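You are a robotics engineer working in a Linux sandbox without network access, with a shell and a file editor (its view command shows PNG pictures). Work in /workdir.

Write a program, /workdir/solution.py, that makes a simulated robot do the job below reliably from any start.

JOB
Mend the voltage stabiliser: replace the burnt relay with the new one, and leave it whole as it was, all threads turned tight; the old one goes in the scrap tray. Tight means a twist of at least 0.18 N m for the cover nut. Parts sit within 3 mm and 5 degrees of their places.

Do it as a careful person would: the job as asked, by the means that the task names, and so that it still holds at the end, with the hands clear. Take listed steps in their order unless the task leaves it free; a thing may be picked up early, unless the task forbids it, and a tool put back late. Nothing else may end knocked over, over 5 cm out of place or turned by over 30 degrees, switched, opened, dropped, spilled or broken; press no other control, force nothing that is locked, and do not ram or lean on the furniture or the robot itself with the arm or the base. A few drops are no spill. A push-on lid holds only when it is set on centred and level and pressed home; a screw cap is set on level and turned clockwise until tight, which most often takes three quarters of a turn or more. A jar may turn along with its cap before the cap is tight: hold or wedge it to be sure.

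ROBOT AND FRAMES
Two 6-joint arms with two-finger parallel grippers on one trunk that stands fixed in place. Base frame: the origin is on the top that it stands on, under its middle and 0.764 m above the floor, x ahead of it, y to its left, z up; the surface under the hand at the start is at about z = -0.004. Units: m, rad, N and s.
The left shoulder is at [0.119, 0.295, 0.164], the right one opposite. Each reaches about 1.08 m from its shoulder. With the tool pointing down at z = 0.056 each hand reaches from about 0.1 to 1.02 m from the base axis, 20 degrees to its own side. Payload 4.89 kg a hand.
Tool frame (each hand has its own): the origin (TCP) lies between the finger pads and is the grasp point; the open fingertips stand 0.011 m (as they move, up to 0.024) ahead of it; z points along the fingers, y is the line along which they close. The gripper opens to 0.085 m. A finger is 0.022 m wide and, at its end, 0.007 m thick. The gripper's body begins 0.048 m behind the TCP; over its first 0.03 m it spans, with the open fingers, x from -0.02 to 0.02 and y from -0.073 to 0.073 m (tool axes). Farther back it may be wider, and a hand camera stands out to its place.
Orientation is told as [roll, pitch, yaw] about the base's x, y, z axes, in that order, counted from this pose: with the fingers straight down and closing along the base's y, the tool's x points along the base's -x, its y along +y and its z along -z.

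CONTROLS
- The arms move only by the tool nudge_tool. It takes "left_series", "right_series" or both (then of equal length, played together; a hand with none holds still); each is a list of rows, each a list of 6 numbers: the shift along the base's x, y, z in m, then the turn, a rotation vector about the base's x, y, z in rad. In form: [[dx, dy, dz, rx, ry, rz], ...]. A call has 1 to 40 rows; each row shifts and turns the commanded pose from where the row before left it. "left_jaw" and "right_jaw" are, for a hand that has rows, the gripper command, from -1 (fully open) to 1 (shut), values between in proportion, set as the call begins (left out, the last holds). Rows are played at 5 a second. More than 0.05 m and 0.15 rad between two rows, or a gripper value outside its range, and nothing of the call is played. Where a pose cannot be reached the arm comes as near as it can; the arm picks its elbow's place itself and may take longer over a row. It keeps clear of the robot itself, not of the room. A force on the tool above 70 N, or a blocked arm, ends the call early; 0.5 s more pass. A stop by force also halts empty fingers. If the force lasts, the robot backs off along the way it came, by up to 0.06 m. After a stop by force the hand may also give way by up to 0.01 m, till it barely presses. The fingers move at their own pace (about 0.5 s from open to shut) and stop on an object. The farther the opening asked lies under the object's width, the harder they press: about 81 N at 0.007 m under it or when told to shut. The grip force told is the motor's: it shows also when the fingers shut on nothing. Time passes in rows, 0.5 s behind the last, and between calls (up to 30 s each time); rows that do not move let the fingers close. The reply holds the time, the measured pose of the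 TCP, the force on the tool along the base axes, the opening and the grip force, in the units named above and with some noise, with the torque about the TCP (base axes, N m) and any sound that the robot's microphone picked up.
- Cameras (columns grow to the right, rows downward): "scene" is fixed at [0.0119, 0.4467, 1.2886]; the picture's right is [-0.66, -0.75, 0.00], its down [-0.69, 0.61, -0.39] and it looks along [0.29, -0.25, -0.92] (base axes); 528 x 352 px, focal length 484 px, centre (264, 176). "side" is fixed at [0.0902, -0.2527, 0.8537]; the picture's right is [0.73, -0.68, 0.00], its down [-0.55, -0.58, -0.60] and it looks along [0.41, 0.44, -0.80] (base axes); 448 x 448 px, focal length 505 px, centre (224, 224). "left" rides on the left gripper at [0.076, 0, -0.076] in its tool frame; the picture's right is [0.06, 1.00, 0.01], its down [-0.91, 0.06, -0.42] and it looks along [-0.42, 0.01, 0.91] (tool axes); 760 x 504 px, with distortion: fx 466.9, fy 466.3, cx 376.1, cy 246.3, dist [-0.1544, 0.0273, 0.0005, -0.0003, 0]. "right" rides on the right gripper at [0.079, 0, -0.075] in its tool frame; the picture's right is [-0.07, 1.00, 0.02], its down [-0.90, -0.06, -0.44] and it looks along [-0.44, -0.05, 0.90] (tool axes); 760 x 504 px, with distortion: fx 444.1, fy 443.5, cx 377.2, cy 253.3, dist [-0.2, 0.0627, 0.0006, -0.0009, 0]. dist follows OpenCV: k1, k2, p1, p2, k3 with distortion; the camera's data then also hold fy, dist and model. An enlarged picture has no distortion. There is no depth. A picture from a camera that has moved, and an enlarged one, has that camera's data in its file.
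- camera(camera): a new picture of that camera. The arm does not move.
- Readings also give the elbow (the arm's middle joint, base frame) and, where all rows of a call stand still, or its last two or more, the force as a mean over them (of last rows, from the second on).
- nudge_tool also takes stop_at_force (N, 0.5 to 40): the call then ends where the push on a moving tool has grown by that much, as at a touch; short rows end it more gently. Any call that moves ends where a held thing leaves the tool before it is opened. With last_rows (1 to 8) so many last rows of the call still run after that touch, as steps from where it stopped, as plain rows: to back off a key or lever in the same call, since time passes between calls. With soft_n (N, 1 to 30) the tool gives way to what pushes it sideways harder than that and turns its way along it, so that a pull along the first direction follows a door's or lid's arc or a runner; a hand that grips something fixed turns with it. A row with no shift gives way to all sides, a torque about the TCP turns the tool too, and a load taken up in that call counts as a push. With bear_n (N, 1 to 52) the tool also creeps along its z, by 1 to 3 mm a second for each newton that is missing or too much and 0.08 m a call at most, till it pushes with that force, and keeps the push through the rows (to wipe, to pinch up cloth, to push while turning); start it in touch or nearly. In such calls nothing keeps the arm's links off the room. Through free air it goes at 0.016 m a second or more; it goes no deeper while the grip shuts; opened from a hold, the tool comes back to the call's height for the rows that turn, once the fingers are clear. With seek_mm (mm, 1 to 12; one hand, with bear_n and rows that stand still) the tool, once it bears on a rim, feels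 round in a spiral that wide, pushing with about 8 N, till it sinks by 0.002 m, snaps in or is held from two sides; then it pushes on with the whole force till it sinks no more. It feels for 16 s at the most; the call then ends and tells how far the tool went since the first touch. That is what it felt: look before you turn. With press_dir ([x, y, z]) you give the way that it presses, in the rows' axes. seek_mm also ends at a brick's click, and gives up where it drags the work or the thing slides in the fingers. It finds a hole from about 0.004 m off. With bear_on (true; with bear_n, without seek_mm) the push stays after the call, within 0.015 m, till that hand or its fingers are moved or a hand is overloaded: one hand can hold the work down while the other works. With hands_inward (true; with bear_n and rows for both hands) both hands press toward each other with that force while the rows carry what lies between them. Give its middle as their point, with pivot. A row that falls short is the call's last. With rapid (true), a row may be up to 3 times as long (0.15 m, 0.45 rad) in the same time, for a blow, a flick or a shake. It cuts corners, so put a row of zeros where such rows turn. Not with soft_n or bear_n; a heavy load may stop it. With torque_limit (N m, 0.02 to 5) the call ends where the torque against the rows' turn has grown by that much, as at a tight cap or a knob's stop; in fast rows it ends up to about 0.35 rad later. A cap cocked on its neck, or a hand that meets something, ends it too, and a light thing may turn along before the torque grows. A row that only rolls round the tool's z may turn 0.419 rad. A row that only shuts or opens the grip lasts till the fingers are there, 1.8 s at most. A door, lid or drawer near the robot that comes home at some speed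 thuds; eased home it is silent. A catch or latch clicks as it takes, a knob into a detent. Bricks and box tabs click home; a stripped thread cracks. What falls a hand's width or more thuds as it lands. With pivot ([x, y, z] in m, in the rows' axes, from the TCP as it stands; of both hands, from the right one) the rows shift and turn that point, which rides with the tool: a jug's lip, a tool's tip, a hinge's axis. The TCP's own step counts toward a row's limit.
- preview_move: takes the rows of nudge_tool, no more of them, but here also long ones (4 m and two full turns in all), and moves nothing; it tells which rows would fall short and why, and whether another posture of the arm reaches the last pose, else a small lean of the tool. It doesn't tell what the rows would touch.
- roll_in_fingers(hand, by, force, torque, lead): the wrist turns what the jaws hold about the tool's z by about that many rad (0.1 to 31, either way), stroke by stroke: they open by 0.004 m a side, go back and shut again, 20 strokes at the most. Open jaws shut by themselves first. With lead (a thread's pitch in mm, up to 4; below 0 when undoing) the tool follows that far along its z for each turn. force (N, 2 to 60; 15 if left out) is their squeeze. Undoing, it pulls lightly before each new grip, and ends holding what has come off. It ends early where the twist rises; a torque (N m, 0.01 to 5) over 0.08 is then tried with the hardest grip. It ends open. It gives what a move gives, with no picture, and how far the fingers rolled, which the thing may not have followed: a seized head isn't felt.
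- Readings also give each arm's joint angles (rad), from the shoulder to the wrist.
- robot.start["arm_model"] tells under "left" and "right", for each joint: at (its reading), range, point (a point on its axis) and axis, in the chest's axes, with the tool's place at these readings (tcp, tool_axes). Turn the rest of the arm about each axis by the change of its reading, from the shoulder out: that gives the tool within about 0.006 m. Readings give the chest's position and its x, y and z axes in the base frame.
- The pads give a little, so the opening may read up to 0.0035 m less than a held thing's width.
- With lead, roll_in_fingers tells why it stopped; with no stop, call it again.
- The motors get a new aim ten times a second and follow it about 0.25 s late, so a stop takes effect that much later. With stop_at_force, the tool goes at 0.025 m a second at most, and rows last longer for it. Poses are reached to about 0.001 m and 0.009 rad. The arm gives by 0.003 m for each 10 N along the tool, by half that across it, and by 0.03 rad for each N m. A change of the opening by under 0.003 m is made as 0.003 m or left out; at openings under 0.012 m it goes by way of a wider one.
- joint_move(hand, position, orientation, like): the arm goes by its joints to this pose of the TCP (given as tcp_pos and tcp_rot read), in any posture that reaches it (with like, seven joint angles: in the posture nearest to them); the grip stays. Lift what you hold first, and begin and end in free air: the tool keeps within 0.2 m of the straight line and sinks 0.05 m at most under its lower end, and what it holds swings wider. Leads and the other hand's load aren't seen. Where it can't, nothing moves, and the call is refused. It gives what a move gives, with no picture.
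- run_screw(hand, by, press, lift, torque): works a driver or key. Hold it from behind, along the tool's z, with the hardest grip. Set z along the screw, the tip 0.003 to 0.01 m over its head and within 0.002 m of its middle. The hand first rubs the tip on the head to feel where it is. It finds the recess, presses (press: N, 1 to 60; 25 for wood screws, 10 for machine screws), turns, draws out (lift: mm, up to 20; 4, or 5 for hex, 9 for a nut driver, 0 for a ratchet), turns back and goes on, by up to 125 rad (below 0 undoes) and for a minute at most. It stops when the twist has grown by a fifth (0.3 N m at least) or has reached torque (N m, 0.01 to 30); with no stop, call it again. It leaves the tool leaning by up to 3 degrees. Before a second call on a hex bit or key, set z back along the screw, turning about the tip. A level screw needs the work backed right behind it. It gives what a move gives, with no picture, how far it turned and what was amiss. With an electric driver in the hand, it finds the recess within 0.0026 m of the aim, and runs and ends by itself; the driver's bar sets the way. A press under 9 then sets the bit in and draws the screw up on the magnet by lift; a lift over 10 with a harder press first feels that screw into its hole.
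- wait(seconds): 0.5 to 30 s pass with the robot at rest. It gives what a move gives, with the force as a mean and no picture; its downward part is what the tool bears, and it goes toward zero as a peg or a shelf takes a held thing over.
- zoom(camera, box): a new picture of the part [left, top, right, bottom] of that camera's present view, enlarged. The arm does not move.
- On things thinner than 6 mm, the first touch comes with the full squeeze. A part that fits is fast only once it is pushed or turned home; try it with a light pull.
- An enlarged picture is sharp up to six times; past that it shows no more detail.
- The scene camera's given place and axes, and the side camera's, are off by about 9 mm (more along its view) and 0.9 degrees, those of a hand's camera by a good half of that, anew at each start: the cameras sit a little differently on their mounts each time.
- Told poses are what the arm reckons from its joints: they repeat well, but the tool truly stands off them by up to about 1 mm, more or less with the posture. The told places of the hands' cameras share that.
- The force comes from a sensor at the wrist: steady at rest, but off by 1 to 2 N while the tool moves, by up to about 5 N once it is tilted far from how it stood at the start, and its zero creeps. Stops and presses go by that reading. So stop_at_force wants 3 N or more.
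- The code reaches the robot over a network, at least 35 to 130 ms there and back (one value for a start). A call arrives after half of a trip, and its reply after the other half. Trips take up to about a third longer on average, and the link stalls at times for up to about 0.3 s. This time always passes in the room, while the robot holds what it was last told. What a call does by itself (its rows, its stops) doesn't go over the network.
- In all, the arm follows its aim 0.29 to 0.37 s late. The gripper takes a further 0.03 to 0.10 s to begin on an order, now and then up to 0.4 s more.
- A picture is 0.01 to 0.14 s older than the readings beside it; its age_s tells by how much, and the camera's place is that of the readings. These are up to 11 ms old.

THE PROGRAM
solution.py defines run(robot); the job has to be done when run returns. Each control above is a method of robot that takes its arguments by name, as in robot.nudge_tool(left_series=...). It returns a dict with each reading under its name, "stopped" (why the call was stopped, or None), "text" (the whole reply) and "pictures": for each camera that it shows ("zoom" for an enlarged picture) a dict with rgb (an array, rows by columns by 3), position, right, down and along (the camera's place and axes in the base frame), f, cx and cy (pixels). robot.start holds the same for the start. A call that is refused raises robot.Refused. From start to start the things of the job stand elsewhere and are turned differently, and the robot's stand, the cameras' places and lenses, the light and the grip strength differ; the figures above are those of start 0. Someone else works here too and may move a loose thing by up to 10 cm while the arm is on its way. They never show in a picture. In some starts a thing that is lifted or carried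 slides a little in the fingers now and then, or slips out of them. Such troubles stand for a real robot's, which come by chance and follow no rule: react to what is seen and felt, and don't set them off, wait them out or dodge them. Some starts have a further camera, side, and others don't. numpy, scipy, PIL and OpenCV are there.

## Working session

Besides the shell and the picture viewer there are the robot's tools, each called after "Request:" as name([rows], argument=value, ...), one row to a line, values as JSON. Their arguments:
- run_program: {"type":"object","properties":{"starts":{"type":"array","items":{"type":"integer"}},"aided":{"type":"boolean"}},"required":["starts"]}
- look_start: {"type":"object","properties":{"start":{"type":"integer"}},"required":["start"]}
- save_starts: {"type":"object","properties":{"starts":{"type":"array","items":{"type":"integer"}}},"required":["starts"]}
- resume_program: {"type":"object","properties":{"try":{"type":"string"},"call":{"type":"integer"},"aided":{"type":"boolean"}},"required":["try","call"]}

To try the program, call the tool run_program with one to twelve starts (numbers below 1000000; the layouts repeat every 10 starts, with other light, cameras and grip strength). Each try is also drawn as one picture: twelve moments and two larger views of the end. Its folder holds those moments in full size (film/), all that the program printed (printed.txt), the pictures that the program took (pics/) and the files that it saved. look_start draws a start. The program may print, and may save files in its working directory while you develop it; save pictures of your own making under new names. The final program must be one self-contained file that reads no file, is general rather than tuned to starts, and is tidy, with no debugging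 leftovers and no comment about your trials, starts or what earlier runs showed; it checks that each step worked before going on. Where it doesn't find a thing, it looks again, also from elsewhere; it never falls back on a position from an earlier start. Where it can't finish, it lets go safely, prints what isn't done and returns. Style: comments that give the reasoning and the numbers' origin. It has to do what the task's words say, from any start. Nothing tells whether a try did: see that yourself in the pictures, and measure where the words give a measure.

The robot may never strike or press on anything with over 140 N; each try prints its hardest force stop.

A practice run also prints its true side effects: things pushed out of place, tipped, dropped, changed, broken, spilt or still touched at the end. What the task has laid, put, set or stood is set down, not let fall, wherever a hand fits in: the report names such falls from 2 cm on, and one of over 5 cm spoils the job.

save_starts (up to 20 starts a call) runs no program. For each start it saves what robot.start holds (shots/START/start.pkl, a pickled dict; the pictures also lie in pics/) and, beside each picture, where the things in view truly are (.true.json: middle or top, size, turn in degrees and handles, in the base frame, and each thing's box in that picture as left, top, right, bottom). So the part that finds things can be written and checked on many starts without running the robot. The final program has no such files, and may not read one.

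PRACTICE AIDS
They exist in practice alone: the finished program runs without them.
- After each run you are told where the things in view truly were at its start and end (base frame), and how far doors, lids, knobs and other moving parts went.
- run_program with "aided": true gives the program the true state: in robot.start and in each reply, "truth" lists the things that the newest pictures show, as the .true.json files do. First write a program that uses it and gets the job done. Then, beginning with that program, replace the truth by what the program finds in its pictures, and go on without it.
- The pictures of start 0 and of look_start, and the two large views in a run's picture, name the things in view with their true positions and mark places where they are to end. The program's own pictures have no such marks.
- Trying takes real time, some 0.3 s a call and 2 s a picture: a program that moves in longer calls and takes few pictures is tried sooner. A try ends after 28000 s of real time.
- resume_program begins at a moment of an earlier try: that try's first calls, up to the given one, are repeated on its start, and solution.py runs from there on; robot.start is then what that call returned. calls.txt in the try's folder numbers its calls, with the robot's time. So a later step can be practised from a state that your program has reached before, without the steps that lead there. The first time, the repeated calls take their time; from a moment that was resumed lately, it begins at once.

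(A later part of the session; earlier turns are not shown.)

```bash
cd /workdir && cat dev/p3_model.py dev/p4_fit.py
```

```text
# ------------------------------------------------------------------ shapes

# How a part stands out from what lies round it: weights for the relative steps in red, green, blue.
DARK, WARM, BRASS, PLAIN = (-0.8, -0.8, -0.8), (2.0, 0.0, -2.0), (1.2, 0.6, 0.0), (0.0, 0.0, 0.0)


def box(xs, ys, zs, radius=0.0):
    """The corners of a box; rounded edges become chamfers that touch the rounding."""
    corners = np.array(list(itertools.product(xs, ys, zs)), float)
    inward = 0.586 * radius * np.sign(corners.mean(axis=0) - corners)
    return np.concatenate([corners + inward * (1 - axis) for axis in np.eye(3)])


def disc(x, y, radius, zs, sides=12):
    angles = np.linspace(0, 2 * np.pi, sides, endpoint=False)
    reach = radius / np.cos(np.pi / sides)
    return np.array([(x + reach * np.cos(a), y + reach * np.sin(a), z) for a in angles for z in zs])


class Shape:
    """Convex parts, given as (corners in mm, colour). The first part catches the eye, and is gripped."""

    def __init__(self, spacing, *parts, rests=((0, 0, 0),), lookalikes=(), closings=(), depth=0.0):
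        faces, edges = [], []
        for corners, colour in parts:
            hull = ConvexHull(corners / 1000)
            faces.append(np.unique(hull.equations.round(7), axis=0))
            normals = hull.equations[:, :3]
            size = np.ptp(corners, axis=0).max()
            edges += [(size, *hull.points[np.delete(hull.simplices[i], k)], normals[i], normals[j], colour)
                      for (i, k), j in np.ndenumerate(hull.neighbors) if i < j and normals[i] @ normals[j] < 0.999]

        def along_edges(millimetres):
            """Rows of place, the two faces' normals and colour. Finer parts are left out."""
            return np.array([(a + (b - a) * (n + 0.5) / count, *rest) for size, a, b, *rest in edges if size > millimetres
                             for count in [int(np.linalg.norm(b - a) * 1000 / millimetres + 0.7)] for n in range(count)])

        self.samples, self.few_samples = along_edges(spacing), along_edges(4 * spacing)
        self.faces = np.concatenate(faces)
        self.first_faces = np.cumsum([0] + [len(part) for part in faces[:-1]])
        self.corners = np.unique(np.concatenate([corners for corners, _ in parts]), axis=0) / 1000
        self.skeleton = np.concatenate([self.corners, self.few_samples[:, 0]])
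        self.first_part, self.colour = parts[0][0] / 1000, parts[0][1]
        self.mark, sizes = self.first_part.mean(axis=0), np.ptp(self.first_part, axis=0)
        self.mark_length, self.mark_width = sizes[0], np.median(sizes)
        self.radius = np.linalg.norm(self.corners - self.mark, axis=1).max()
        self.rests = rot(np.array(rests) * np.pi / 2)  # the faces that it can lie on, as quarter turns
        self.lookalikes = lookalikes  # turns about the first part that change its outline but little
        self.closings = np.radians(closings)  # lines along which the fingers may close, as turns of y about z
        self.depth = depth / 1000  # how far the fingertips reach past the first part's middle

    def heights(self, points):
        return points @ self.faces[:, :3].T + self.faces[:, 3]

    def distance(self, points):
        """Never more than the true distance to the nearest part; negative inside."""
        return np.maximum.reduceat(self.heights(points), self.first_faces, axis=1).min(axis=1)

    def hides(self, points, eye):
        """Clips each line of sight against each part, shrunk a little so that it spares its own edges."""
        start, end = self.heights(points) + 0.0002, self.heights(eye) + 0.0002
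        crossing = start / (start - end + 1e-12)
        enter = np.where(start > 0, np.where(start > end, crossing, 2), 0)
        leave = np.where((start <= 0) & (end > 0), crossing, 1)
        return (np.maximum.reduceat(enter, self.first_faces, axis=1)
                < np.minimum.reduceat(leave, self.first_faces, axis=1)).any(axis=1)


# The parts, in mm, as triangulated from enlarged pictures; all of them scale with the box.
# Box axes: x toward the relay, y toward the stud, z up from the table (the cover's: from its rim).
SEAT, STUD_TIP, COVER_SEAT = np.array([[43.5, -14.5, 21.7], [0, 40.3, 91.5], [0, 0, 6.4]]) / 1000  # on the chassis
NUT_SEAT = np.array([0, 40.3, 73.7]) / 1000  # on the cover
CHASSIS = Shape(
    4,
    (box((-57.9, -26.9), (-32.2, 20.2), (29.3, 56.5), 5), WARM),  # coil
    (box((-69.1, -15.7), (-17.2, 5.2), (19.6, 65.6)), PLAIN),  # core
    (box((-88.7, 88.7), (-66.7, 66.7), (5.4, 5.9)), PLAIN),  # rim
    (box((-82.1, 82.1), (-59.9, 59.9), (6.4, 17.6)), PLAIN),  # step that the cover fits round
    (box((-80.6, 80.6), (-58.4, 58.4), (19.5, 19.6)), PLAIN),  # plate
    (box((11.5, 75.4), (-48.5, 50.2), (19.6, 20.5)), PLAIN),  # circuit board
    (box((27, 60), (-33.8, 4.8), (20.7, 32.7)), PLAIN),  # socket
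    (box((32.5, 54.5), (-28.4, -0.6), (32.7, 32.75)), PLAIN),  # its mouth
    (disc(0, 40.3, 2.8, (19.6, 91.2)), PLAIN),  # stud
    (disc(60.5, 37.3, 6.4, (20.7, 37.5)), PLAIN),  # capacitors
    (disc(38.4, 38.5, 4.4, (20.7, 32)), PLAIN),
    lookalikes=[rot(np.pi * Z)])
COVER_PARTS = (
    (box((-38.1, 38.1), (-12.4, 0.5), (86, 98.1), 2), DARK),  # handle, and its two posts
    (box((-38.1, -27.6), (-12.4, 0.4), (73.7, 86)), DARK),
    (box((27.6, 38.1), (-12.4, 0.4), (73.7, 86)), DARK),
    (box((-85.5, 85.5), (-63.5, 63.5), (0, 73.7)), PLAIN))
COVER = Shape(4, *COVER_PARTS, (disc(0, 40.3, 4.2, (73.7, 73.75)), DARK),
              lookalikes=[rot(np.pi * Z)], closings=(0, 180), depth=13)
COVER_WITH_NUT = Shape(4, (disc(0, 40.3, 12.5, (73.7, 90.3), 16), DARK), *COVER_PARTS)
NUT = Shape(2.5, (disc(0, 0, 12.5, (0, 16.4), 24), DARK), (disc(0, 0, 3.1, (16.4, 16.45)), PLAIN),
            (disc(0, 0, 3.1, (-0.05, 0)), PLAIN), rests=[(0, 0, 0), (0, 1, 0)], closings=range(0, 360, 30), depth=5.2)
NEW_RELAY, OLD_RELAY = (
    Shape(2.5, (box((-13.3, 13.3), (-16.3, 16.3), (11.5, 43.4), 1.5), colour),
          (box((-10.2, 10.2), (-13.2, 13.2), (0, 11.5)), DARK),  # plug, and its contacts
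          *[(box(xs, (y - 2.05, y + 2.05), (2.6, 9.8)), BRASS) for xs in ((-10.8, -10.7), (10.7, 10.8)) for y in (-7.7, 0, 7.7)],
          rests=[(0, 0, 0), (0, 1, 0), (1, 0, 0), (2, 0, 0)], lookalikes=Rotation.create_group("O").as_matrix(),
          closings=(0, 90, 180, 270), depth=9.5)
    for colour in (WARM, DARK))
TRAY_OUTLINE = Shape(4, (box((-65, 65), (-55, 55), (0, 30), 3), WARM))


def solid(spacing, *parts):
    """A shape that is only kept clear of."""
    return Shape(spacing, *[(part, PLAIN) for part in parts])


# Trays differ by 10 mm either way and are nearly square, so the walls are drawn square and thick.
TRAY_FLOOR = 0.004
TRAY = solid(4, box((-46, 46), (-46, 46), (0, 1)),
             *[box((46, 72), (-72, 72), (0, 33)) @ rot(n * np.pi / 2 * Z) for n in range(4)])


class Thing:
    """A shape somewhere in the room."""

    def __init__(self, name, shape, frame=None, scale=1.0):
        self.name, self.shape, self.frame, self.scale = name, shape, frame, scale
        self.share = self.evidence = 0.0  # how well pictures bear this pose out; see fit

    def at(self, frame, scale=None):
        return Thing(self.name, self.shape, frame, scale or self.scale)

    def world(self, points):
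        return apply(self.frame, np.asarray(points) * self.scale)

    def local(self, points):
        return apply(inv(self.frame), points) / self.scale

    @property
    def mark(self):
        return self.world(self.shape.mark)

    @property
    def corners(self):
        return self.world(self.shape.corners)

    def distance(self, points):
        return self.shape.distance(self.local(points)) * self.scale

    def gap(self, other):
        """The room between two things, or less; exact enough only where they are near each other."""
        apart = np.linalg.norm(self.mark - other.mark) - self.shape.radius - other.shape.radius
        if apart > 0.06:
            return apart
        return min(a.distance(b.world(b.shape.skeleton)).min() for a, b in ((self, other), (other, self)))


# ----------------------------------------------- fitting shapes to pictures

RANDOM = np.random.default_rng(0)


def lookup(image, pixels):
    pixels = pixels.astype(np.float32)
    return cv2.remap(image, pixels[..., 0], pixels[..., 1], cv2.INTER_LINEAR, borderMode=cv2.BORDER_REPLICATE)


def drawn_edges(view, samples, frames, scale):
    """For each of many poses: the samples' pixels, outward directions, colours, and which of them show."""
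    seen_from = (inv(view.frame) @ frames).astype(np.float32)
    axes, origins = seen_from[:, :3, :3].transpose(0, 2, 1), seen_from[:, None, :3, 3]
    places, first, second, colours = samples.astype(np.float32).transpose(1, 0, 2)
    points = places * np.float32(scale) @ axes + origins
    eyes = -(origins @ seen_from[:, :3, :3])[:, 0] / np.float32(scale)
    first_faces, second_faces = [eyes @ normal.T > np.sum(normal * places, axis=1) for normal in (first, second)]
    outline = first_faces != second_faces
    crease = first_faces & second_faces & (np.sum(first * second, axis=1) < 0.5)
    outward = unit(np.cross(points, np.cross(first, second) @ axes)[..., :2])
    pixels = view.centre + view.f * points[..., :2] / np.maximum(points[..., 2:], 0.01)
    shows = (outline | crease) & (lookup(view.valid, pixels) > 0)
    return pixels, np.where(first_faces[..., None], outward, -outward), colours * outline[..., None], shows


def edge_strength(steps, colours):
    """Near 1 for a clear edge. Where the part's colour is known the step must go the right way."""
    return np.where(colours.any(axis=-1), np.sum(steps * colours, axis=-1), 2.5 * np.linalg.norm(steps, axis=-1))


def edges_found(view, thing, others, reach):
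    """Looks across each visible edge, by reach metres both ways, for where it lies in the picture."""
    pixels, outward, colours, shows = (a[0] for a in drawn_edges(view, thing.shape.samples, thing.frame[None], thing.scale))
    points = thing.world(thing.shape.samples[:, 0])
    for other in [thing, *others]:
        shows[shows] = ~other.shape.hides(other.local(points[shows]), other.local(view.place))
    points, pixels, outward, colours = points[shows], pixels[shows], outward[shows], colours[shows]
    if len(points) < 4:
        return None
    pixel_size = np.linalg.norm(points - view.place, axis=1).mean() / view.f
    span = max(reach / pixel_size, 2.0)
    stride = max(0.5, span / 12)
    across = np.arange(-span - 2 * stride, span + 2.01 * stride, stride)
    lines = pixels[:, None] + across[:, None] * outward[:, None]
    along = outward[:, None, ::-1] * (1, -1)
    image = view.blurred(0)
    profiles = sum(lookup(image, lines + shift * along) for shift in (-2, 0, 2)) / 3  # evens out the grain
    steps = (profiles[:, :-4] - profiles[:, 4:]) / profiles.mean(axis=1, keepdims=True)
    strength, across = edge_strength(steps, colours[:, None]), across[3:-3]
    before, middle, after = strength[:, :-2], strength[:, 1:-1], strength[:, 2:]
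    merit = np.tanh(np.maximum(2 * middle, 0)) * (middle >= np.maximum(before, after))
    best = np.arange(len(points)), np.argmax(merit * (1 - 0.6 * (across / span) ** 2), axis=1)
    bend = np.minimum(before[best] - 2 * middle[best] + after[best], -1e-6)
    offsets = across[best[1]] + stride * np.clip((before[best] - after[best]) / (2 * bend), -0.5, 0.5)
    # The edge must lie in the plane through the camera and the line that was found.
    found = pixels + offsets[:, None] * outward
    normals = unit(np.cross(view.rays(found), view.rays(found + along[:, 0])))
    misses = np.sum((points - view.place) * normals, axis=1)
    return points, normals, misses, merit[best], np.full(len(points), pixel_size), np.where(colours.any(axis=1), 1, 0.4)


# The ways in which a fit may move a thing: rows of shift, turn (base axes) and growth.
FREE, LEVEL, SLIDING, GROWING = (np.eye(7)[rows] for rows in ([0, 1, 2, 3, 4, 5], [0, 1, 2, 5], [0, 1, 5], [0, 1, 5, 6]))


def fit(thing, views, freedom, others=(), reaches=(0.004, 0.003, 0.002, 0.001, 0.001)):
    """Pulls the shape onto the pictures' edges, and notes what share of its edges is really there."""
    for reach in reaches:
        found = [edges for view in views if (edges := edges_found(view, thing, others, reach))]
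        if not found:
            return thing.at(thing.frame)
        points, normals, misses, merit, pixel_size, telling = (np.concatenate(column) for column in zip(*found))
        levers = points - thing.frame[:3, 3]
        effect = np.column_stack([normals, np.cross(levers, normals), np.sum(levers * normals, axis=1)]) @ freedom.T
        size = np.linalg.norm(levers, axis=1).mean()
        damping = np.diag(0.05 * freedom ** 2 @ np.r_[np.ones(3), np.full(4, size ** 2)])
        change = np.zeros(len(freedom))
        for width in np.linspace(0.6, 0.2, 5) * reach:
            weights = merit ** 2 / (1 + ((misses + effect @ change) / np.maximum(width, pixel_size / 2)) ** 2)
            change = -np.linalg.solve((effect.T * weights) @ effect + damping, (effect.T * weights) @ misses)
        change = change @ freedom
        thing = thing.at(pose(thing.frame[:3, 3] + change[:3], rot(change[3:6]) @ thing.frame[:3, :3]),
                         thing.scale * np.exp(np.clip(change[6], -0.05, 0.05)))
    hits = merit ** 2 * (np.abs(misses) < np.maximum(1.5 * pixel_size, 0.0007))
    thing.share, thing.evidence = np.average(hits, weights=telling), telling @ (hits - 0.3)
    return thing


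def in_sight(view, points, others):
    seen = lookup(view.valid, view.project(points)) > 0
    for other in others:
        flat = other.local(points.reshape(-1, 3))
        eye = other.local(view.place)
        passing = np.linalg.norm(np.cross(unit(flat - eye), other.shape.mark - eye), axis=1) < other.shape.radius
        seen.ravel()[passing] &= ~other.shape.hides(flat[passing], eye)
    return seen


def spots(thing, views, area, heights, others):
    """Places where all views show a blob of the colour and size of the thing's first part."""
    step = thing.shape.mark_width / 3
    xs, ys = (np.arange(low, high + step, step) for low, high in zip(*area))
    places = np.stack(np.meshgrid(xs, ys, heights, indexing="ij"), axis=-1).reshape(len(xs), -1, 3)
    total, count = 0.0, 0.7
    for view in views:
        width = thing.shape.mark_width * view.f * 0.85 / (view.place[2] - np.mean(heights)) / 2
        inner, outer = (cv2.GaussianBlur(view.blurred(1), (0, 0), share * width) for share in (0.25, 0.9))
        blobs = np.tanh(np.log(inner / outer) @ np.float32(thing.shape.colour))
        seen = in_sight(view, places, others)
        total, count = total + seen * lookup(blobs, view.project(places) / 2), count + seen
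    merit = (total / count).reshape(len(xs), len(ys), -1)
    peaks = (merit * (merit == ndimage.maximum_filter(merit, 5))).ravel()
    best = np.argsort(-peaks)[:8]
    return places.reshape(-1, 3)[best[peaks[best] >= 0.4 * peaks.max()]]


def likeness(thing, frames, views, grain, others):
    """How well each of many poses agrees with the pictures, blurred to the given grain in metres."""
    total, count = 0.0, 0.1 * len(thing.shape.few_samples)
    marks = frames[:, :3, :3] @ thing.shape.mark + frames[:, :3, 3]
    for view in views:
        seen = in_sight(view, marks[None], others)[0]
        if seen.any():
            step = max(1.0, grain * view.f / np.median(np.linalg.norm(marks[seen] - view.place, axis=1)))
            halvings = min(int(np.log2(step) + 0.3), 4)
            pixels, outward, colours, shows = drawn_edges(view, thing.shape.few_samples, frames, thing.scale)
            inner, outer = (lookup(view.blurred(halvings), (pixels + way * outward) / 2 ** halvings)
                            for way in (-step, step))
            strength = np.tanh(edge_strength(2 * (inner - outer) / (inner + outer), colours))
            weights = shows * seen[:, None] * np.where((colours == np.float32(thing.shape.colour)).all(axis=-1), 1, 0.4)
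            total, count = total + np.sum(weights * strength, axis=1), count + weights.sum(axis=1)
    return np.zeros(len(frames)) + total / count


def set_on(thing, axes, z):
    """The height of the thing's origin when, turned like this, it rests on the level z."""
    return z - thing.scale * (axes[..., 2, :] @ thing.shape.corners.T).min(axis=-1)


def shaken(frames, shape, amount, freedom):
    """Poses of the shape's first part, each moved at random by up to about that many metres."""
    moves = RANDOM.normal(0, amount, (len(frames), len(freedom))) @ freedom * RANDOM.uniform(0.1, 1.2, (len(frames), 1))
    frames = frames.copy()
    frames[:, :3, 3] += moves[:, :3]
    frames[:, :3, :3] = rot(1.5 * moves[:, 3:6] / shape.radius) @ frames[:, :3, :3]
    return frames


def rough_search(thing, views, area, table, freedom, others):
    """The likeliest poses within the area, best first, and their likeness: many tries, bettered step by step."""
    shape, resting = thing.shape, freedom is not FREE
    turns = rot(np.outer(np.linspace(0, 2 * np.pi, 24, endpoint=False), Z))
    axes = (turns[:, None] @ shape.rests).reshape(-1, 3, 3)
    heights = np.unique((set_on(thing, axes, table) + axes[:, 2] @ shape.mark * thing.scale).round(3))
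    if not resting:
        axes = np.concatenate([axes, rot(RANDOM.normal(0, 0.3, (288, 3))) @ np.resize(axes, (288, 3, 3))])
        heights = np.arange(heights[0], heights[-1] + 0.085, 0.006)  # at most, it lies on the cover or the stud
    slack = int(shape.mark_length / shape.mark_width / 2)  # a blob may lie anywhere along a long part
    frames = np.array([pose(mark + turned[:, 0] * n * shape.mark_width, turned)
                       for mark in spots(thing, views, area, heights, others)
                       for turned in axes for n in range(-slack, slack + 1)])
    to_origin = pose(-shape.mark * thing.scale)
    if resting:
        frames[:, 2, 3] = set_on(thing, frames[:, :3, :3], table) + frames[:, 2, :3] @ shape.mark * thing.scale
    coarsest = max(0.004, shape.mark_width / 8)
    merit = np.concatenate([likeness(thing, batch @ to_origin, views, coarsest, others)
                            for batch in np.array_split(frames, 1 + len(frames) // 1000)])
    for keep, fineness in ((64, 1), (48, 1), (32, 1), (24, 0.7), (16, 0.7), (12, 0.5), (12, 0.5)):
        kept = frames[np.argsort(-merit)[:keep]]
        frames = shaken(np.repeat(kept, 20, axis=0), shape, coarsest * fineness, freedom)
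        frames[::20] = kept
        merit = likeness(thing, frames @ to_origin, views, coarsest * fineness, others).reshape(-1, 20)
        frames, merit = frames[merit.argmax(axis=1) + 20 * np.arange(len(merit))], merit.max(axis=1)
    return [(thing.at(frames[i] @ to_origin), merit[i]) for i in np.argsort(-merit)]


def best_fit(guesses, views, freedom, others):
    """Fits can catch on wrong edges, so the best one is shaken and turned over until that gains nothing."""
    best = None
    for _ in range(6):
        found = max((fit(guess, views, freedom, others) for guess in guesses), key=lambda thing: thing.evidence)
        if best and found.evidence < best.evidence + 3:
            break
        best, to_mark = found, pose(found.shape.mark * found.scale)
        frames = list(shaken(np.array([best.frame @ to_mark] * 10), best.shape, 0.004, freedom) @ inv(to_mark))
        for turn in best.shape.lookalikes:
            frame = best.frame @ to_mark @ pose(axes=turn) @ inv(to_mark)
            frames.append(at_height(frame, set_on(best, frame[:3, :3], best.corners[:, 2].min())))
        guesses = [best.at(frame) for frame in frames]
    return best


def search(thing, views, area, table, freedom, others=()):
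    """The pose within the area that the pictures bear out best."""
    return best_fit([guess for guess, _ in rough_search(thing, views, area, table, freedom, others)], views, freedom, others)


def righted(thing, up):
    """The thing's pose after the least turn about its first part that makes the direction up point upward."""
    turn = Rotation.align_vectors([Z], [up])[0].as_matrix()
    return pose(thing.mark, turn) @ pose(-thing.mark) @ thing.frame


def settled(thing, views, table, others):
    """A fit that takes the thing to rest on the table, or else to be level, if the pictures agree as well."""
    free = fit(thing, views, FREE, others)
    frame = righted(free, max([*free.frame[:3, :3].T, *-free.frame[:3, :3].T], key=lambda axis: axis[2]))
    on_table = at_height(frame, set_on(thing, frame[:3, :3], table))
    for guess, freedom in ((on_table, SLIDING), (frame, LEVEL)):
        if abs(guess[2, 3] - frame[2, 3]) < 0.003:
            found = fit(thing.at(guess), views, freedom, others)
            if found.share > 0.9 * free.share:
                return found
    return free


def find_leaflet(views, table):
    """The leaflet is a large printed sheet that leans back: the slanting plane with the most features on it."""
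    points = []
    for first, second in itertools.pairwise(views):
        a, b = matches(first, second)
        places, misses = triangulate(first, a, second, b)
        points.append(places[(misses < 0.002) & (places[:, 2] > table + 0.02) & (places[:, 2] < table + 0.3)])
    points = np.concatenate(points)
    trios = points[RANDOM.integers(len(points), size=(500, 3))]
    normals = unit(np.cross(trios[:, 1] - trios[:, 0], trios[:, 2] - trios[:, 0]))
    on_plane = np.abs(points @ normals.T - np.sum(trios[:, 0] * normals, axis=1)) < 0.003
    points = points[on_plane[:, np.argmax(on_plane.sum(axis=0) * (np.abs(np.abs(normals[:, 2]) - 0.5) < 0.35))]]
    if len(points) < 60:
        raise Trouble("the leaflet wasn't found")
    middle = np.median(points, axis=0)
    normal = np.linalg.svd(points - points.mean(axis=0), full_matrices=False)[2][2]
    frame = level(*middle[:2], table, heading(-normal * normal[2]))  # x points to its back
    x, y, z = 1000 * apply(inv(frame), points).T
    foot, top = np.polyval(np.polyfit(z, x, 1), (0, 275)) - 5
    # It is 420 mm wide and 265 mm high; its blank margins may lie on either side of the print.
    low, high = np.percentile(y, (2, 98))
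    ends = min(low - 20, high - 410), max(high + 20, low + 410)
    corners = [(depth, end, height) for end in ends for depth, height in ((foot, 0), (top, 275), (top + 30, 275), (top + 30, 0))]
    return Thing("leaflet", solid(4, np.array(corners)), frame)


def find_clutter(views, area, table, known):
    """Spots of the table with something small and dark on them, such as a lead."""
    xs, ys = (np.arange(low, high, 0.004) for low, high in zip(*area))
    places = np.stack(np.meshgrid(xs, ys, [table], indexing="ij"), axis=-1)[:, :, 0]
    shade = np.max([in_sight(view, places, ()) * lookup(view.blurred(1), view.project(places) / 2).mean(axis=-1)
                    for view in views], axis=0)  # the brightest view drops the arm's moving shadow
    dark = places[shade < 0.6 * ndimage.grey_closing(shade, 7)]
    return dark[np.min([thing.distance(dark) for thing in known], axis=0) > 0.03]
```

```bash
cd /workdir && cat dev/p5_room.py dev/p6_eyes.py
```

```text
# ------------------------------------------------- keeping clear of things

def finger_boxes(width):
    """Tip, pad, knuckle and link of each finger: their corners in tool axes."""
    half, tip = width / 2, tip_length(width)
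    return [box(*ranges) * (1, side, 1) for side in (1, -1) for ranges in (
        ((-0.011, 0.011), (half, half + 0.008), (tip - 0.02, tip)),
        ((-0.011, 0.011), (half, half + 0.014), (tip - 0.04, tip - 0.018)),
        ((-0.02, 0.02), (half, half + 0.031), (tip - 0.058, tip - 0.038)),
        ((-0.02, 0.02), (0, max(0.062, half + 0.031)), (-0.1, tip - 0.058)))]


@functools.cache
def hand_shape(millimetres):
    """The hand at this opening. Its round body, the camera and the block opposite have 6 mm to spare."""
    return solid(3, disc(0, 0, 44, (-300, -80), 8), box((0, 110), (-26, 26), (-130, -79)),
                 box((-62, 0), (-22, 22), (-128, -79)), *[1000 * part for part in finger_boxes(millimetres / 1000)])


@functools.cache
def tube(radius, overhang, length):
    return solid(8, disc(0, 0, radius, (-overhang, length + overhang), 8))


def bulk(arm, frame, width):
    """The whole arm as things, from its foot to its hand, or None if it can't take this pose."""
    middle, across, link = arm.wrist(frame[:3, 3], frame[:3, 2])
    span = middle - arm.last_link * link - arm.offsets[2] * across - arm.base
    (upper, lower), length = arm.links, np.linalg.norm(span)
    if (np.linalg.norm((middle - arm.base)[:2]) < abs(arm.offsets[2]) + 0.03 or abs(arm.roll(frame)) > 2.92
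            or not 0.15 < length < upper + lower - 0.02):
        return None
    angle = np.arccos((upper ** 2 + length ** 2 - lower ** 2) / (2 * upper * length))
    elbow = rot(-angle * across) @ span * upper / length
    joints = [-arm.base[2] * Z, 0 * Z, arm.offsets[0] * across, elbow + arm.offsets[0] * across, elbow + arm.offsets[1] * across,
              span + arm.offsets[1] * across, span + arm.offsets[2] * across, middle - arm.base]
    sizes = (75, 0), (60, 68), (56, 0), (60, 68), (42, 0), (42, 58), (42, 58)  # radius and overhang of each link, mm
    things = []
    for (start, end), size in zip(itertools.pairwise(joints), sizes):
        axes = rot(unit(np.cross(Z, end - start)) * np.arccos(unit(end - start)[2]))
        things.append(Thing("arm", tube(*size, round(1000 * np.linalg.norm(end - start))), pose(arm.base + start, axes)))
    return things + [Thing("hand", hand_shape(round(1000 * width)), frame)]


# The post between the arms, and a fence just outside their feet: the room's walls may stand that near.
FIXTURES = [Thing("post", solid(8, disc(20, 0, 30, (0, 900), 8), disc(20, 0, 60, (0, 80), 8)), np.eye(4))]
FENCE = np.array([[-0.5, -0.58], [0.75, 0.75]])
MARGIN = 0.02  # from things, on the way; the steps of a way are 0.03 m, so nothing fits in between


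class Mover:
    """Takes the arms from place to place, clear of each other and of all that has been found."""

    def __init__(self, robot):
        self.robot, self.readings = robot, dict(robot.start)
        self.left, self.right = (Arm(robot, side, self.readings) for side in ("left", "right"))
        self.table, self.things = 0.0, []

    def besides(self, *these):
        return [thing for thing in self.things if thing not in these]

    def obstacles(self, arm, *spared):
        other = self.left if arm is self.right else self.right
        return self.besides(arm.load, *spared) + FIXTURES + (bulk(other, other.pose, other.width) or [])

    def is_clear(self, arm, frame, width, obstacles, margin, floor=0.012):
        """Whether the arm and its load keep the margin from the obstacles, and this height over the table."""
        parts = bulk(arm, frame, width)
        if parts is None:
            return False
        hand = parts[-1:] + ([arm.load.at(frame @ arm.grip)] if arm.load else [])
        moving = hand + parts[2:-1]
        corners = np.concatenate([part.corners for part in moving])
        return (corners[:, 2].min() > self.table + floor
                and ((FENCE[0] < corners[:, :2]) & (corners[:, :2] < FENCE[1])).all()
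                and all(part.gap(other) > margin for part in moving for other in obstacles)
                and all(part.gap(link) > 0.01 for part in hand for link in parts[:5]))

    def backed_off(self, arm, frame, width, direction, least):
        """The nearest pose in that direction from which the arm may travel on, or None."""
        obstacles = self.obstacles(arm)
        poses = (shifted(frame, distance * direction) for distance in np.arange(least, 0.3, 0.015))
        return next((frame for frame in poses if self.is_clear(arm, frame, width, obstacles, MARGIN)), None)

    def route(self, arm, stops, width):
        """The straight way, raised only as far as things need it: what slips from the fingers then falls least."""
        straight, lifts = [arm.aim] + arm.way(stops, 0.03), []
        for frame in straight:
            raised = self.backed_off(arm, frame, width, Z, 0)
            if raised is None:
                return None
            lifts.append(raised[2, 3] - frame[2, 3])
        lifts = ndimage.grey_closing(ndimage.maximum_filter(lifts, 3), 5)
        return [shifted(frame, lift * Z) for frame, lift in zip(straight, lifts)] + stops[-1:]

    def travel(self, arm, goal, width=None, then=()):
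        """Goes to the goal, if a clear way leads there and the arm can go on to the poses then."""
        width = arm.width if width is None else width
        if not self.is_clear(arm, goal, width, self.obstacles(arm), MARGIN):
            return False
        for stops in ([goal], [HOME[arm.side], goal]):
            way = self.route(arm, stops, width)
            if way and arm.reaches([*way[:-1:1 + len(way) // 8], goal, *then]):
                if abs(width - arm.width) > 0.002:
                    arm.go(way[0])
                    arm.set_width(width)
                arm.go(*way)
                if np.linalg.norm((arm.pose - goal)[:3, 3]) > 0.008:
                    raise Trouble(f"the {arm.side} hand fell short of its goal")
                return True
        return False

    def approach(self, arm, goals, width, spared, margins=(0.012, 0.002), floor=0.001):
        """Takes the hand to just over the first of the goals that has room and can be reached; returns that goal."""
        obstacles = self.obstacles(arm, *spared)
        for margin in margins:
            roomy = (goal for goal in goals if self.is_clear(arm, goal, width, obstacles, margin, floor))
            for goal in itertools.islice(roomy, 12):
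                over = self.backed_off(arm, goal, width, way_out(goal), 0.03)
                if over is not None and self.travel(arm, over, width, then=[goal]):
                    return goal
        raise Trouble(f"the {arm.side} hand has no room to get there")

    def park(self, arm):
        if np.linalg.norm(arm.aim - HOME[arm.side]) > 0.05 and not self.travel(arm, HOME[arm.side]):
            raise Trouble(f"the {arm.side} arm has no way out")

    def withdraw(self, arm, direction=None):
        """Backs the hand out of close quarters, slowly enough for the robot's own force stop to act in time."""
        direction = way_out(arm.aim) if direction is None else direction
        clear = self.backed_off(arm, arm.aim, arm.width, direction, 0.03)
        arm.go(shifted(arm.aim, 0.03 * direction) if clear is None else clear, step=0.01)


HOME = {"left": hand_pose((0.45, 0.58, 0.36), 0), "right": hand_pose((0.36, -0.2, 0.36), np.pi / 2)}


def way_out(frame):
    """As straight up as the fingers can go while something lies between them."""
    return unit(Z - frame[2, 1] * frame[:3, 1])


# ----------------------------------------------------------- finding things

TABLE_AREA = np.array([[0.1, -0.45], [0.65, 0.55]])  # what the survey sees and the arms reach
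SURE = 0.45  # share of a shape's edges that must be there; true fits reach 0.55 to 0.85


class Finder(Mover):
    """Finds things with the right hand's camera."""

    def __init__(self, robot):
        super().__init__(robot)
        self.correction, self.mount = np.eye(4), None

    def snapshot(self):
        arm = self.right
        picture = self.robot.camera(camera="right")["pictures"]["right"]
        view = View(picture, self.correction, [apply(arm.pose, part) for part in finger_boxes(arm.width)])
        self.mount = inv(arm.pose) @ view.frame
        return view

    def survey(self, backward=False):
        """Seven overlapping pictures of the whole table, from above all that stands on it."""
        ends, yaw = ((-0.22, 0.26), -np.pi / 2) if backward else ((0.2, -0.34), np.pi / 2)
        views = [self.snapshot() for y in np.linspace(*ends, 7)
                 if self.travel(self.right, hand_pose((0.42, y, 0.38), yaw), OPEN)]
        if len(views) < 4:
            raise Trouble("the table couldn't be looked over")
        return views

    def look_from(self, point, distance, yaw, lean, screens):
        """A picture with the point a little above its middle, clear of the fingers; None if there is no such view."""
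        frame = hand_pose(point, yaw, lean)
        camera = frame @ self.mount
        eye = point - distance * unit(camera[:3, 2] - 0.12 * camera[:3, 1])
        if any(thing.shape.hides(thing.local([point]), thing.local(eye))[0] for thing in screens):
            return None
        return self.snapshot() if self.travel(self.right, shifted(frame, eye - camera[:3, 3]), OPEN) else None

    def look_at(self, point, stances, spared=()):
        """Pictures from about these stances: distance, turn from the arm's own side, and lean."""
        outward = heading(point - self.right.base) + 0.25
        screens = [thing for thing in self.obstacles(self.right, *spared) if thing.distance([point])[0] > 0]
        views = []
        for distance, turn, lean in stances[::1 if self.right.roll(self.right.aim) > 0 else -1]:
            tries = (self.look_from(point, distance * farther, outward + turn + more_turn, lean + more_lean, screens)
                     for farther in (1, 1.3, 1.7) for more_lean in (0, -0.35, 0.3) for more_turn in (0, 0.5, -0.5))
            views += itertools.islice(filter(None, tries), 1)
        if len(views) < 2:
            raise Trouble("the camera couldn't get a view")
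        return views

    def look_round(self, thing, distance=None):
        distance = distance or 0.15 + 0.6 * thing.shape.radius
        return self.look_at(thing.mark, [(distance, turn, 0.1) for turn in (-1.9, 0, 1.9)], [thing])

    def calibrate_at(self, spot):
        """The camera sits some 5 mm and 0.5 degrees off its told place, and the fits allow only 0.6 mm."""
        stances = (0.19, -2.3, -0.1), (0.22, -1.3, 0.1), (0.18, -0.4, -0.35), (0.26, 0.5, -0.3), (0.18, 1.1, 0.15), (0.2, 2.2, 0.1)
        self.table = calibrate(self.look_at(spot, stances), self.table)

    def searched(self, thing, views, area):
        others = self.besides(thing)
        found = [search(thing, views, area, self.table, freedom, others) for freedom in (SLIDING, FREE)]
        return max(found, key=lambda guess: guess.evidence)

    def refit(self, thing, views):
        """Takes over the thing's pose from these pictures, if it is plainly at or near its last place."""
        others = self.besides(thing)
        found = settled(best_fit([thing], views, FREE, others), views, self.table, others)
        print("   refit", thing.name, "%.2f %.0f" % (found.share, found.evidence), check(found))  # DEV
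        if found.share > SURE and found.evidence > 8:
            thing.frame = found.frame
            return True
        return False

    def locate(self, thing):
        """Looks where the thing was; if it has gone, round that place, then over the whole table from both ends."""
        last_seen = thing.at(thing.frame)
        nearby = np.clip(thing.mark[:2] + [[-0.15], [0.15]], *TABLE_AREA)
        views = self.look_round(thing)
        for widen in (lambda: (views, nearby), lambda: (self.look_round(last_seen, 0.33), nearby),
                      lambda: (self.survey(), TABLE_AREA), lambda: (self.survey(backward=True), TABLE_AREA), None):
            if self.refit(thing, views):
                return views
            if widen:
                guess = self.searched(thing, *widen())
                print("   searched", thing.name, "%.2f %.0f" % (guess.share, guess.evidence), check(guess))  # DEV
                if guess.evidence > 0:
                    thing.frame = guess.frame
                    views = self.look_round(thing)
        thing.frame = last_seen.frame
        raise Trouble(f"the {thing.name} wasn't found")

    def glance(self, thing):
        """A last look from just above: someone may have moved the thing while the arm was on its way."""
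        found = fit(thing, [self.snapshot()], SLIDING, self.besides(thing))
        print("   glance", thing.name, "%.2f %.0f" % (found.share, found.evidence), check(found))  # DEV
        if found.evidence < -2 or np.linalg.norm(found.mark - thing.mark) > 0.003:
            raise Trouble(f"the {thing.name} is no longer where it was")

    def check_grip(self):
        """What is carried may slide along the pads and turn between them."""
        arm = self.right
        x, y, z = arm.pose[:3, :3].T
        freedom = np.array([[*x, 0, 0, 0, 0], [*z, 0, 0, 0, 0], [0, 0, 0, *y, 0]])
        found = fit(arm.load, [self.snapshot()], freedom)
        print("   grip", arm.load.name, "%.2f %.0f" % (found.share, found.evidence), check(found), "was", check(arm.load))  # DEV

    def find_tray(self, views, area, others):
        outline, likeness = rough_search(Thing("tray", TRAY_OUTLINE), views, area, self.table, SLIDING, others)[0]
        print("   tray %.2f" % likeness, check(outline))  # DEV
        if likeness < 0.4:
            raise Trouble("the scrap tray wasn't found")
        return outline.frame
```

```bash
cd /workdir && cat dev/p7_hands.py
```

```text
# -------------------------------------------------- picking up, setting down

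STEEPEST = np.radians(59)  # leaning farther, the hand's body would meet the table
# Grips about the closing line: square to a face, or slanting so that a quarter turn in the air is possible.
SLANTS = np.radians([face + slant for face in (0, 90, 180, 270) for slant in (0, 20, -20, 35, -35, 45)])
SPARE = 0.018  # the fingers open this much wider than what they take
PARKING_AREA = np.array([[0.18, -0.34], [0.56, 0.3]])


def lean_of(hand):
    return np.pi - tilt(hand)


def width_across(thing, hand):
    return np.ptp(thing.world(thing.shape.first_part) @ hand[:3, 1])


def grasp_of(thing, closing, slant):
    """The hand's pose round the thing's first part; without slant it comes from the thing's own top."""
    hand = pose(thing.mark, thing.frame[:3, :3]) @ hand_pose((0, 0, 0), closing, slant)
    return shifted(hand, (thing.shape.depth - tip_length(width_across(thing, hand))) * hand[:3, 2])


def pressing(point, yaw, lean, width):
    """The leaning hand's pose with the lowest edge of its fingertips at the point."""
    return hand_pose(point, yaw, lean) @ pose((-0.011, 0, -tip_length(width)))


class Handler(Finder):
    """Picks things up and sets them down."""

    def __init__(self, robot):
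        super().__init__(robot)
        self.clutter = np.zeros((0, 3))

    def grip(self, arm, thing, grasps):
        """Shuts the fingers on the thing, by the first grasp that has room; returns the thing's pose in the hand."""
        opening = max(width_across(thing, grasp) for grasp in grasps) + SPARE
        grasp = self.approach(arm, grasps, opening, [thing])
        if arm is self.right:
            self.glance(thing)
        if arm.feel(grasp, force=6, step=0.005):
            raise Trouble(f"the fingers met something on the way to the {thing.name}")
        arm.set_width(0)
        # The pads give, so the opening reads up to 3.5 mm short.
        if not -0.0045 < arm.width - width_across(thing, grasp) < 0.002:
            raise Trouble(f"the fingers didn't get the {thing.name}")
        # Shutting squares and centres the thing; along the pads it stays where the hand really came to.
        miss = apply(inv(arm.pose), thing.mark) - apply(inv(grasp), thing.mark)
        return shifted(inv(grasp) @ thing.frame, miss * (1, 0, 1))

    def take(self, arm, thing, grasps):
        arm.grip, arm.load = self.grip(arm, thing, grasps), thing
        # The hollow cover must leave along its walls, even if it lies askew.
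        self.withdraw(arm, thing.frame[:3, 2] if thing.shape is COVER else None)

    def any_grasps(self, arm, thing, to_right_it):
        """All grasps, the easiest first; or those first that bring the thing nearest to standing upright."""
        def effort(grasp):
            slant = np.arccos(np.clip(-grasp[:3, 2] @ thing.frame[:3, 2], -1, 1))
            turns_left = np.ceil((slant - STEEPEST) / (np.pi / 2))
            righting = 10 * turns_left + (slant - turns_left * np.pi / 2) ** 2
            return lean_of(grasp) ** 2 + 0.01 * arm.roll(grasp) ** 2 + to_right_it * righting

        slants = [0] if thing.shape is COVER else SLANTS
        grasps = [grasp_of(thing, closing, slant) for closing in thing.shape.closings for slant in slants]
        grasps = sorted((grasp for grasp in grasps if lean_of(grasp) < STEEPEST), key=effort)
        if not grasps:
            raise Trouble(f"the {thing.name} lies so that it can't be gripped")
        return grasps

    def carry_to(self, arm, goals, spared=(), margins=(0.012, 0.002)):
        """Takes the load to just over one of the hand's goals. Returns that goal, allowing for a slide on the way."""
        target = self.approach(arm, goals, arm.width, spared, margins, floor=-0.001) @ arm.grip
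        if arm is self.right and self.check_grip():
            arm.go(at_height(target, arm.load.frame[2, 3]) @ inv(arm.grip), step=0.01)
        return target @ inv(arm.grip)

    def release(self, arm):
        arm.load = None
        arm.set_width(arm.width + SPARE)
        self.withdraw(arm)

    def standings(self, arm, spots, height):
        """Poses of the load at these spots, nearest first, on the most upright face that its grip allows."""
        thing = arm.load
        axes = [*thing.frame[:3, :3].T, *-thing.frame[:3, :3].T]
        up = max((axis for axis in axes if -axis @ arm.pose[:3, 2] > np.cos(STEEPEST)),
                 key=lambda axis: axis @ (thing.frame[:3, 2] - 0.5 * arm.pose[:3, 2]))
        about_mark = pose(-thing.mark) @ righted(thing, up)
        tips = apply(about_mark @ inv(arm.grip), np.concatenate(finger_boxes(arm.width)))
        # Slanting fingers may reach a few millimetres lower than a flat nut does.
        z = max(set_on(thing, about_mark[:3, :3], height) - about_mark[2, 3], height - tips[:, 2].min())
        choices = sorted(itertools.product(spots, np.linspace(-np.pi, np.pi, 12, endpoint=False)),
                         key=lambda choice: np.linalg.norm(choice[0][:2] - thing.mark[:2]) + 0.02 * abs(choice[1]))
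        return (level(*spot[:2], z, yaw) @ about_mark for spot, yaw in choices)

    def set_down(self, arm, goals, margins):
        goal = self.carry_to(arm, goals, margins=margins)
        if arm.lower(goal, late=0.012) > 0.012:
            raise Trouble(f"the {arm.load.name} came down on something")
        self.release(arm)

    def bare_spots(self, avoided, room):
        xs, ys = (np.arange(low, high, 0.02) for low, high in PARKING_AREA.T)
        spots = np.array(list(itertools.product(xs, ys, [self.table + 0.01])))
        spots = spots[np.min([thing.distance(spots) for thing in avoided], axis=0) > room]
        return spots[cdist(spots, self.clutter).min(axis=1, initial=1) > 0.04]

    def put_on_table(self, arm, avoided):
        """Sets the load down at the nearest bare spot that leaves room to take it up again."""
        def has_room(thing):
            room = 0.04 if tilt(thing.frame) < 0.1 else 0.09  # a slanting hand needs more
            return (all(thing.gap(other) > room for other in avoided)
                    and thing.distance(self.clutter).min(initial=1) > 0.005)

        frames = self.standings(arm, self.bare_spots(avoided, 0.05), self.table)
        self.set_down(arm, (frame @ inv(arm.grip) for frame in frames if has_room(arm.load.at(frame))), [0.015])
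```

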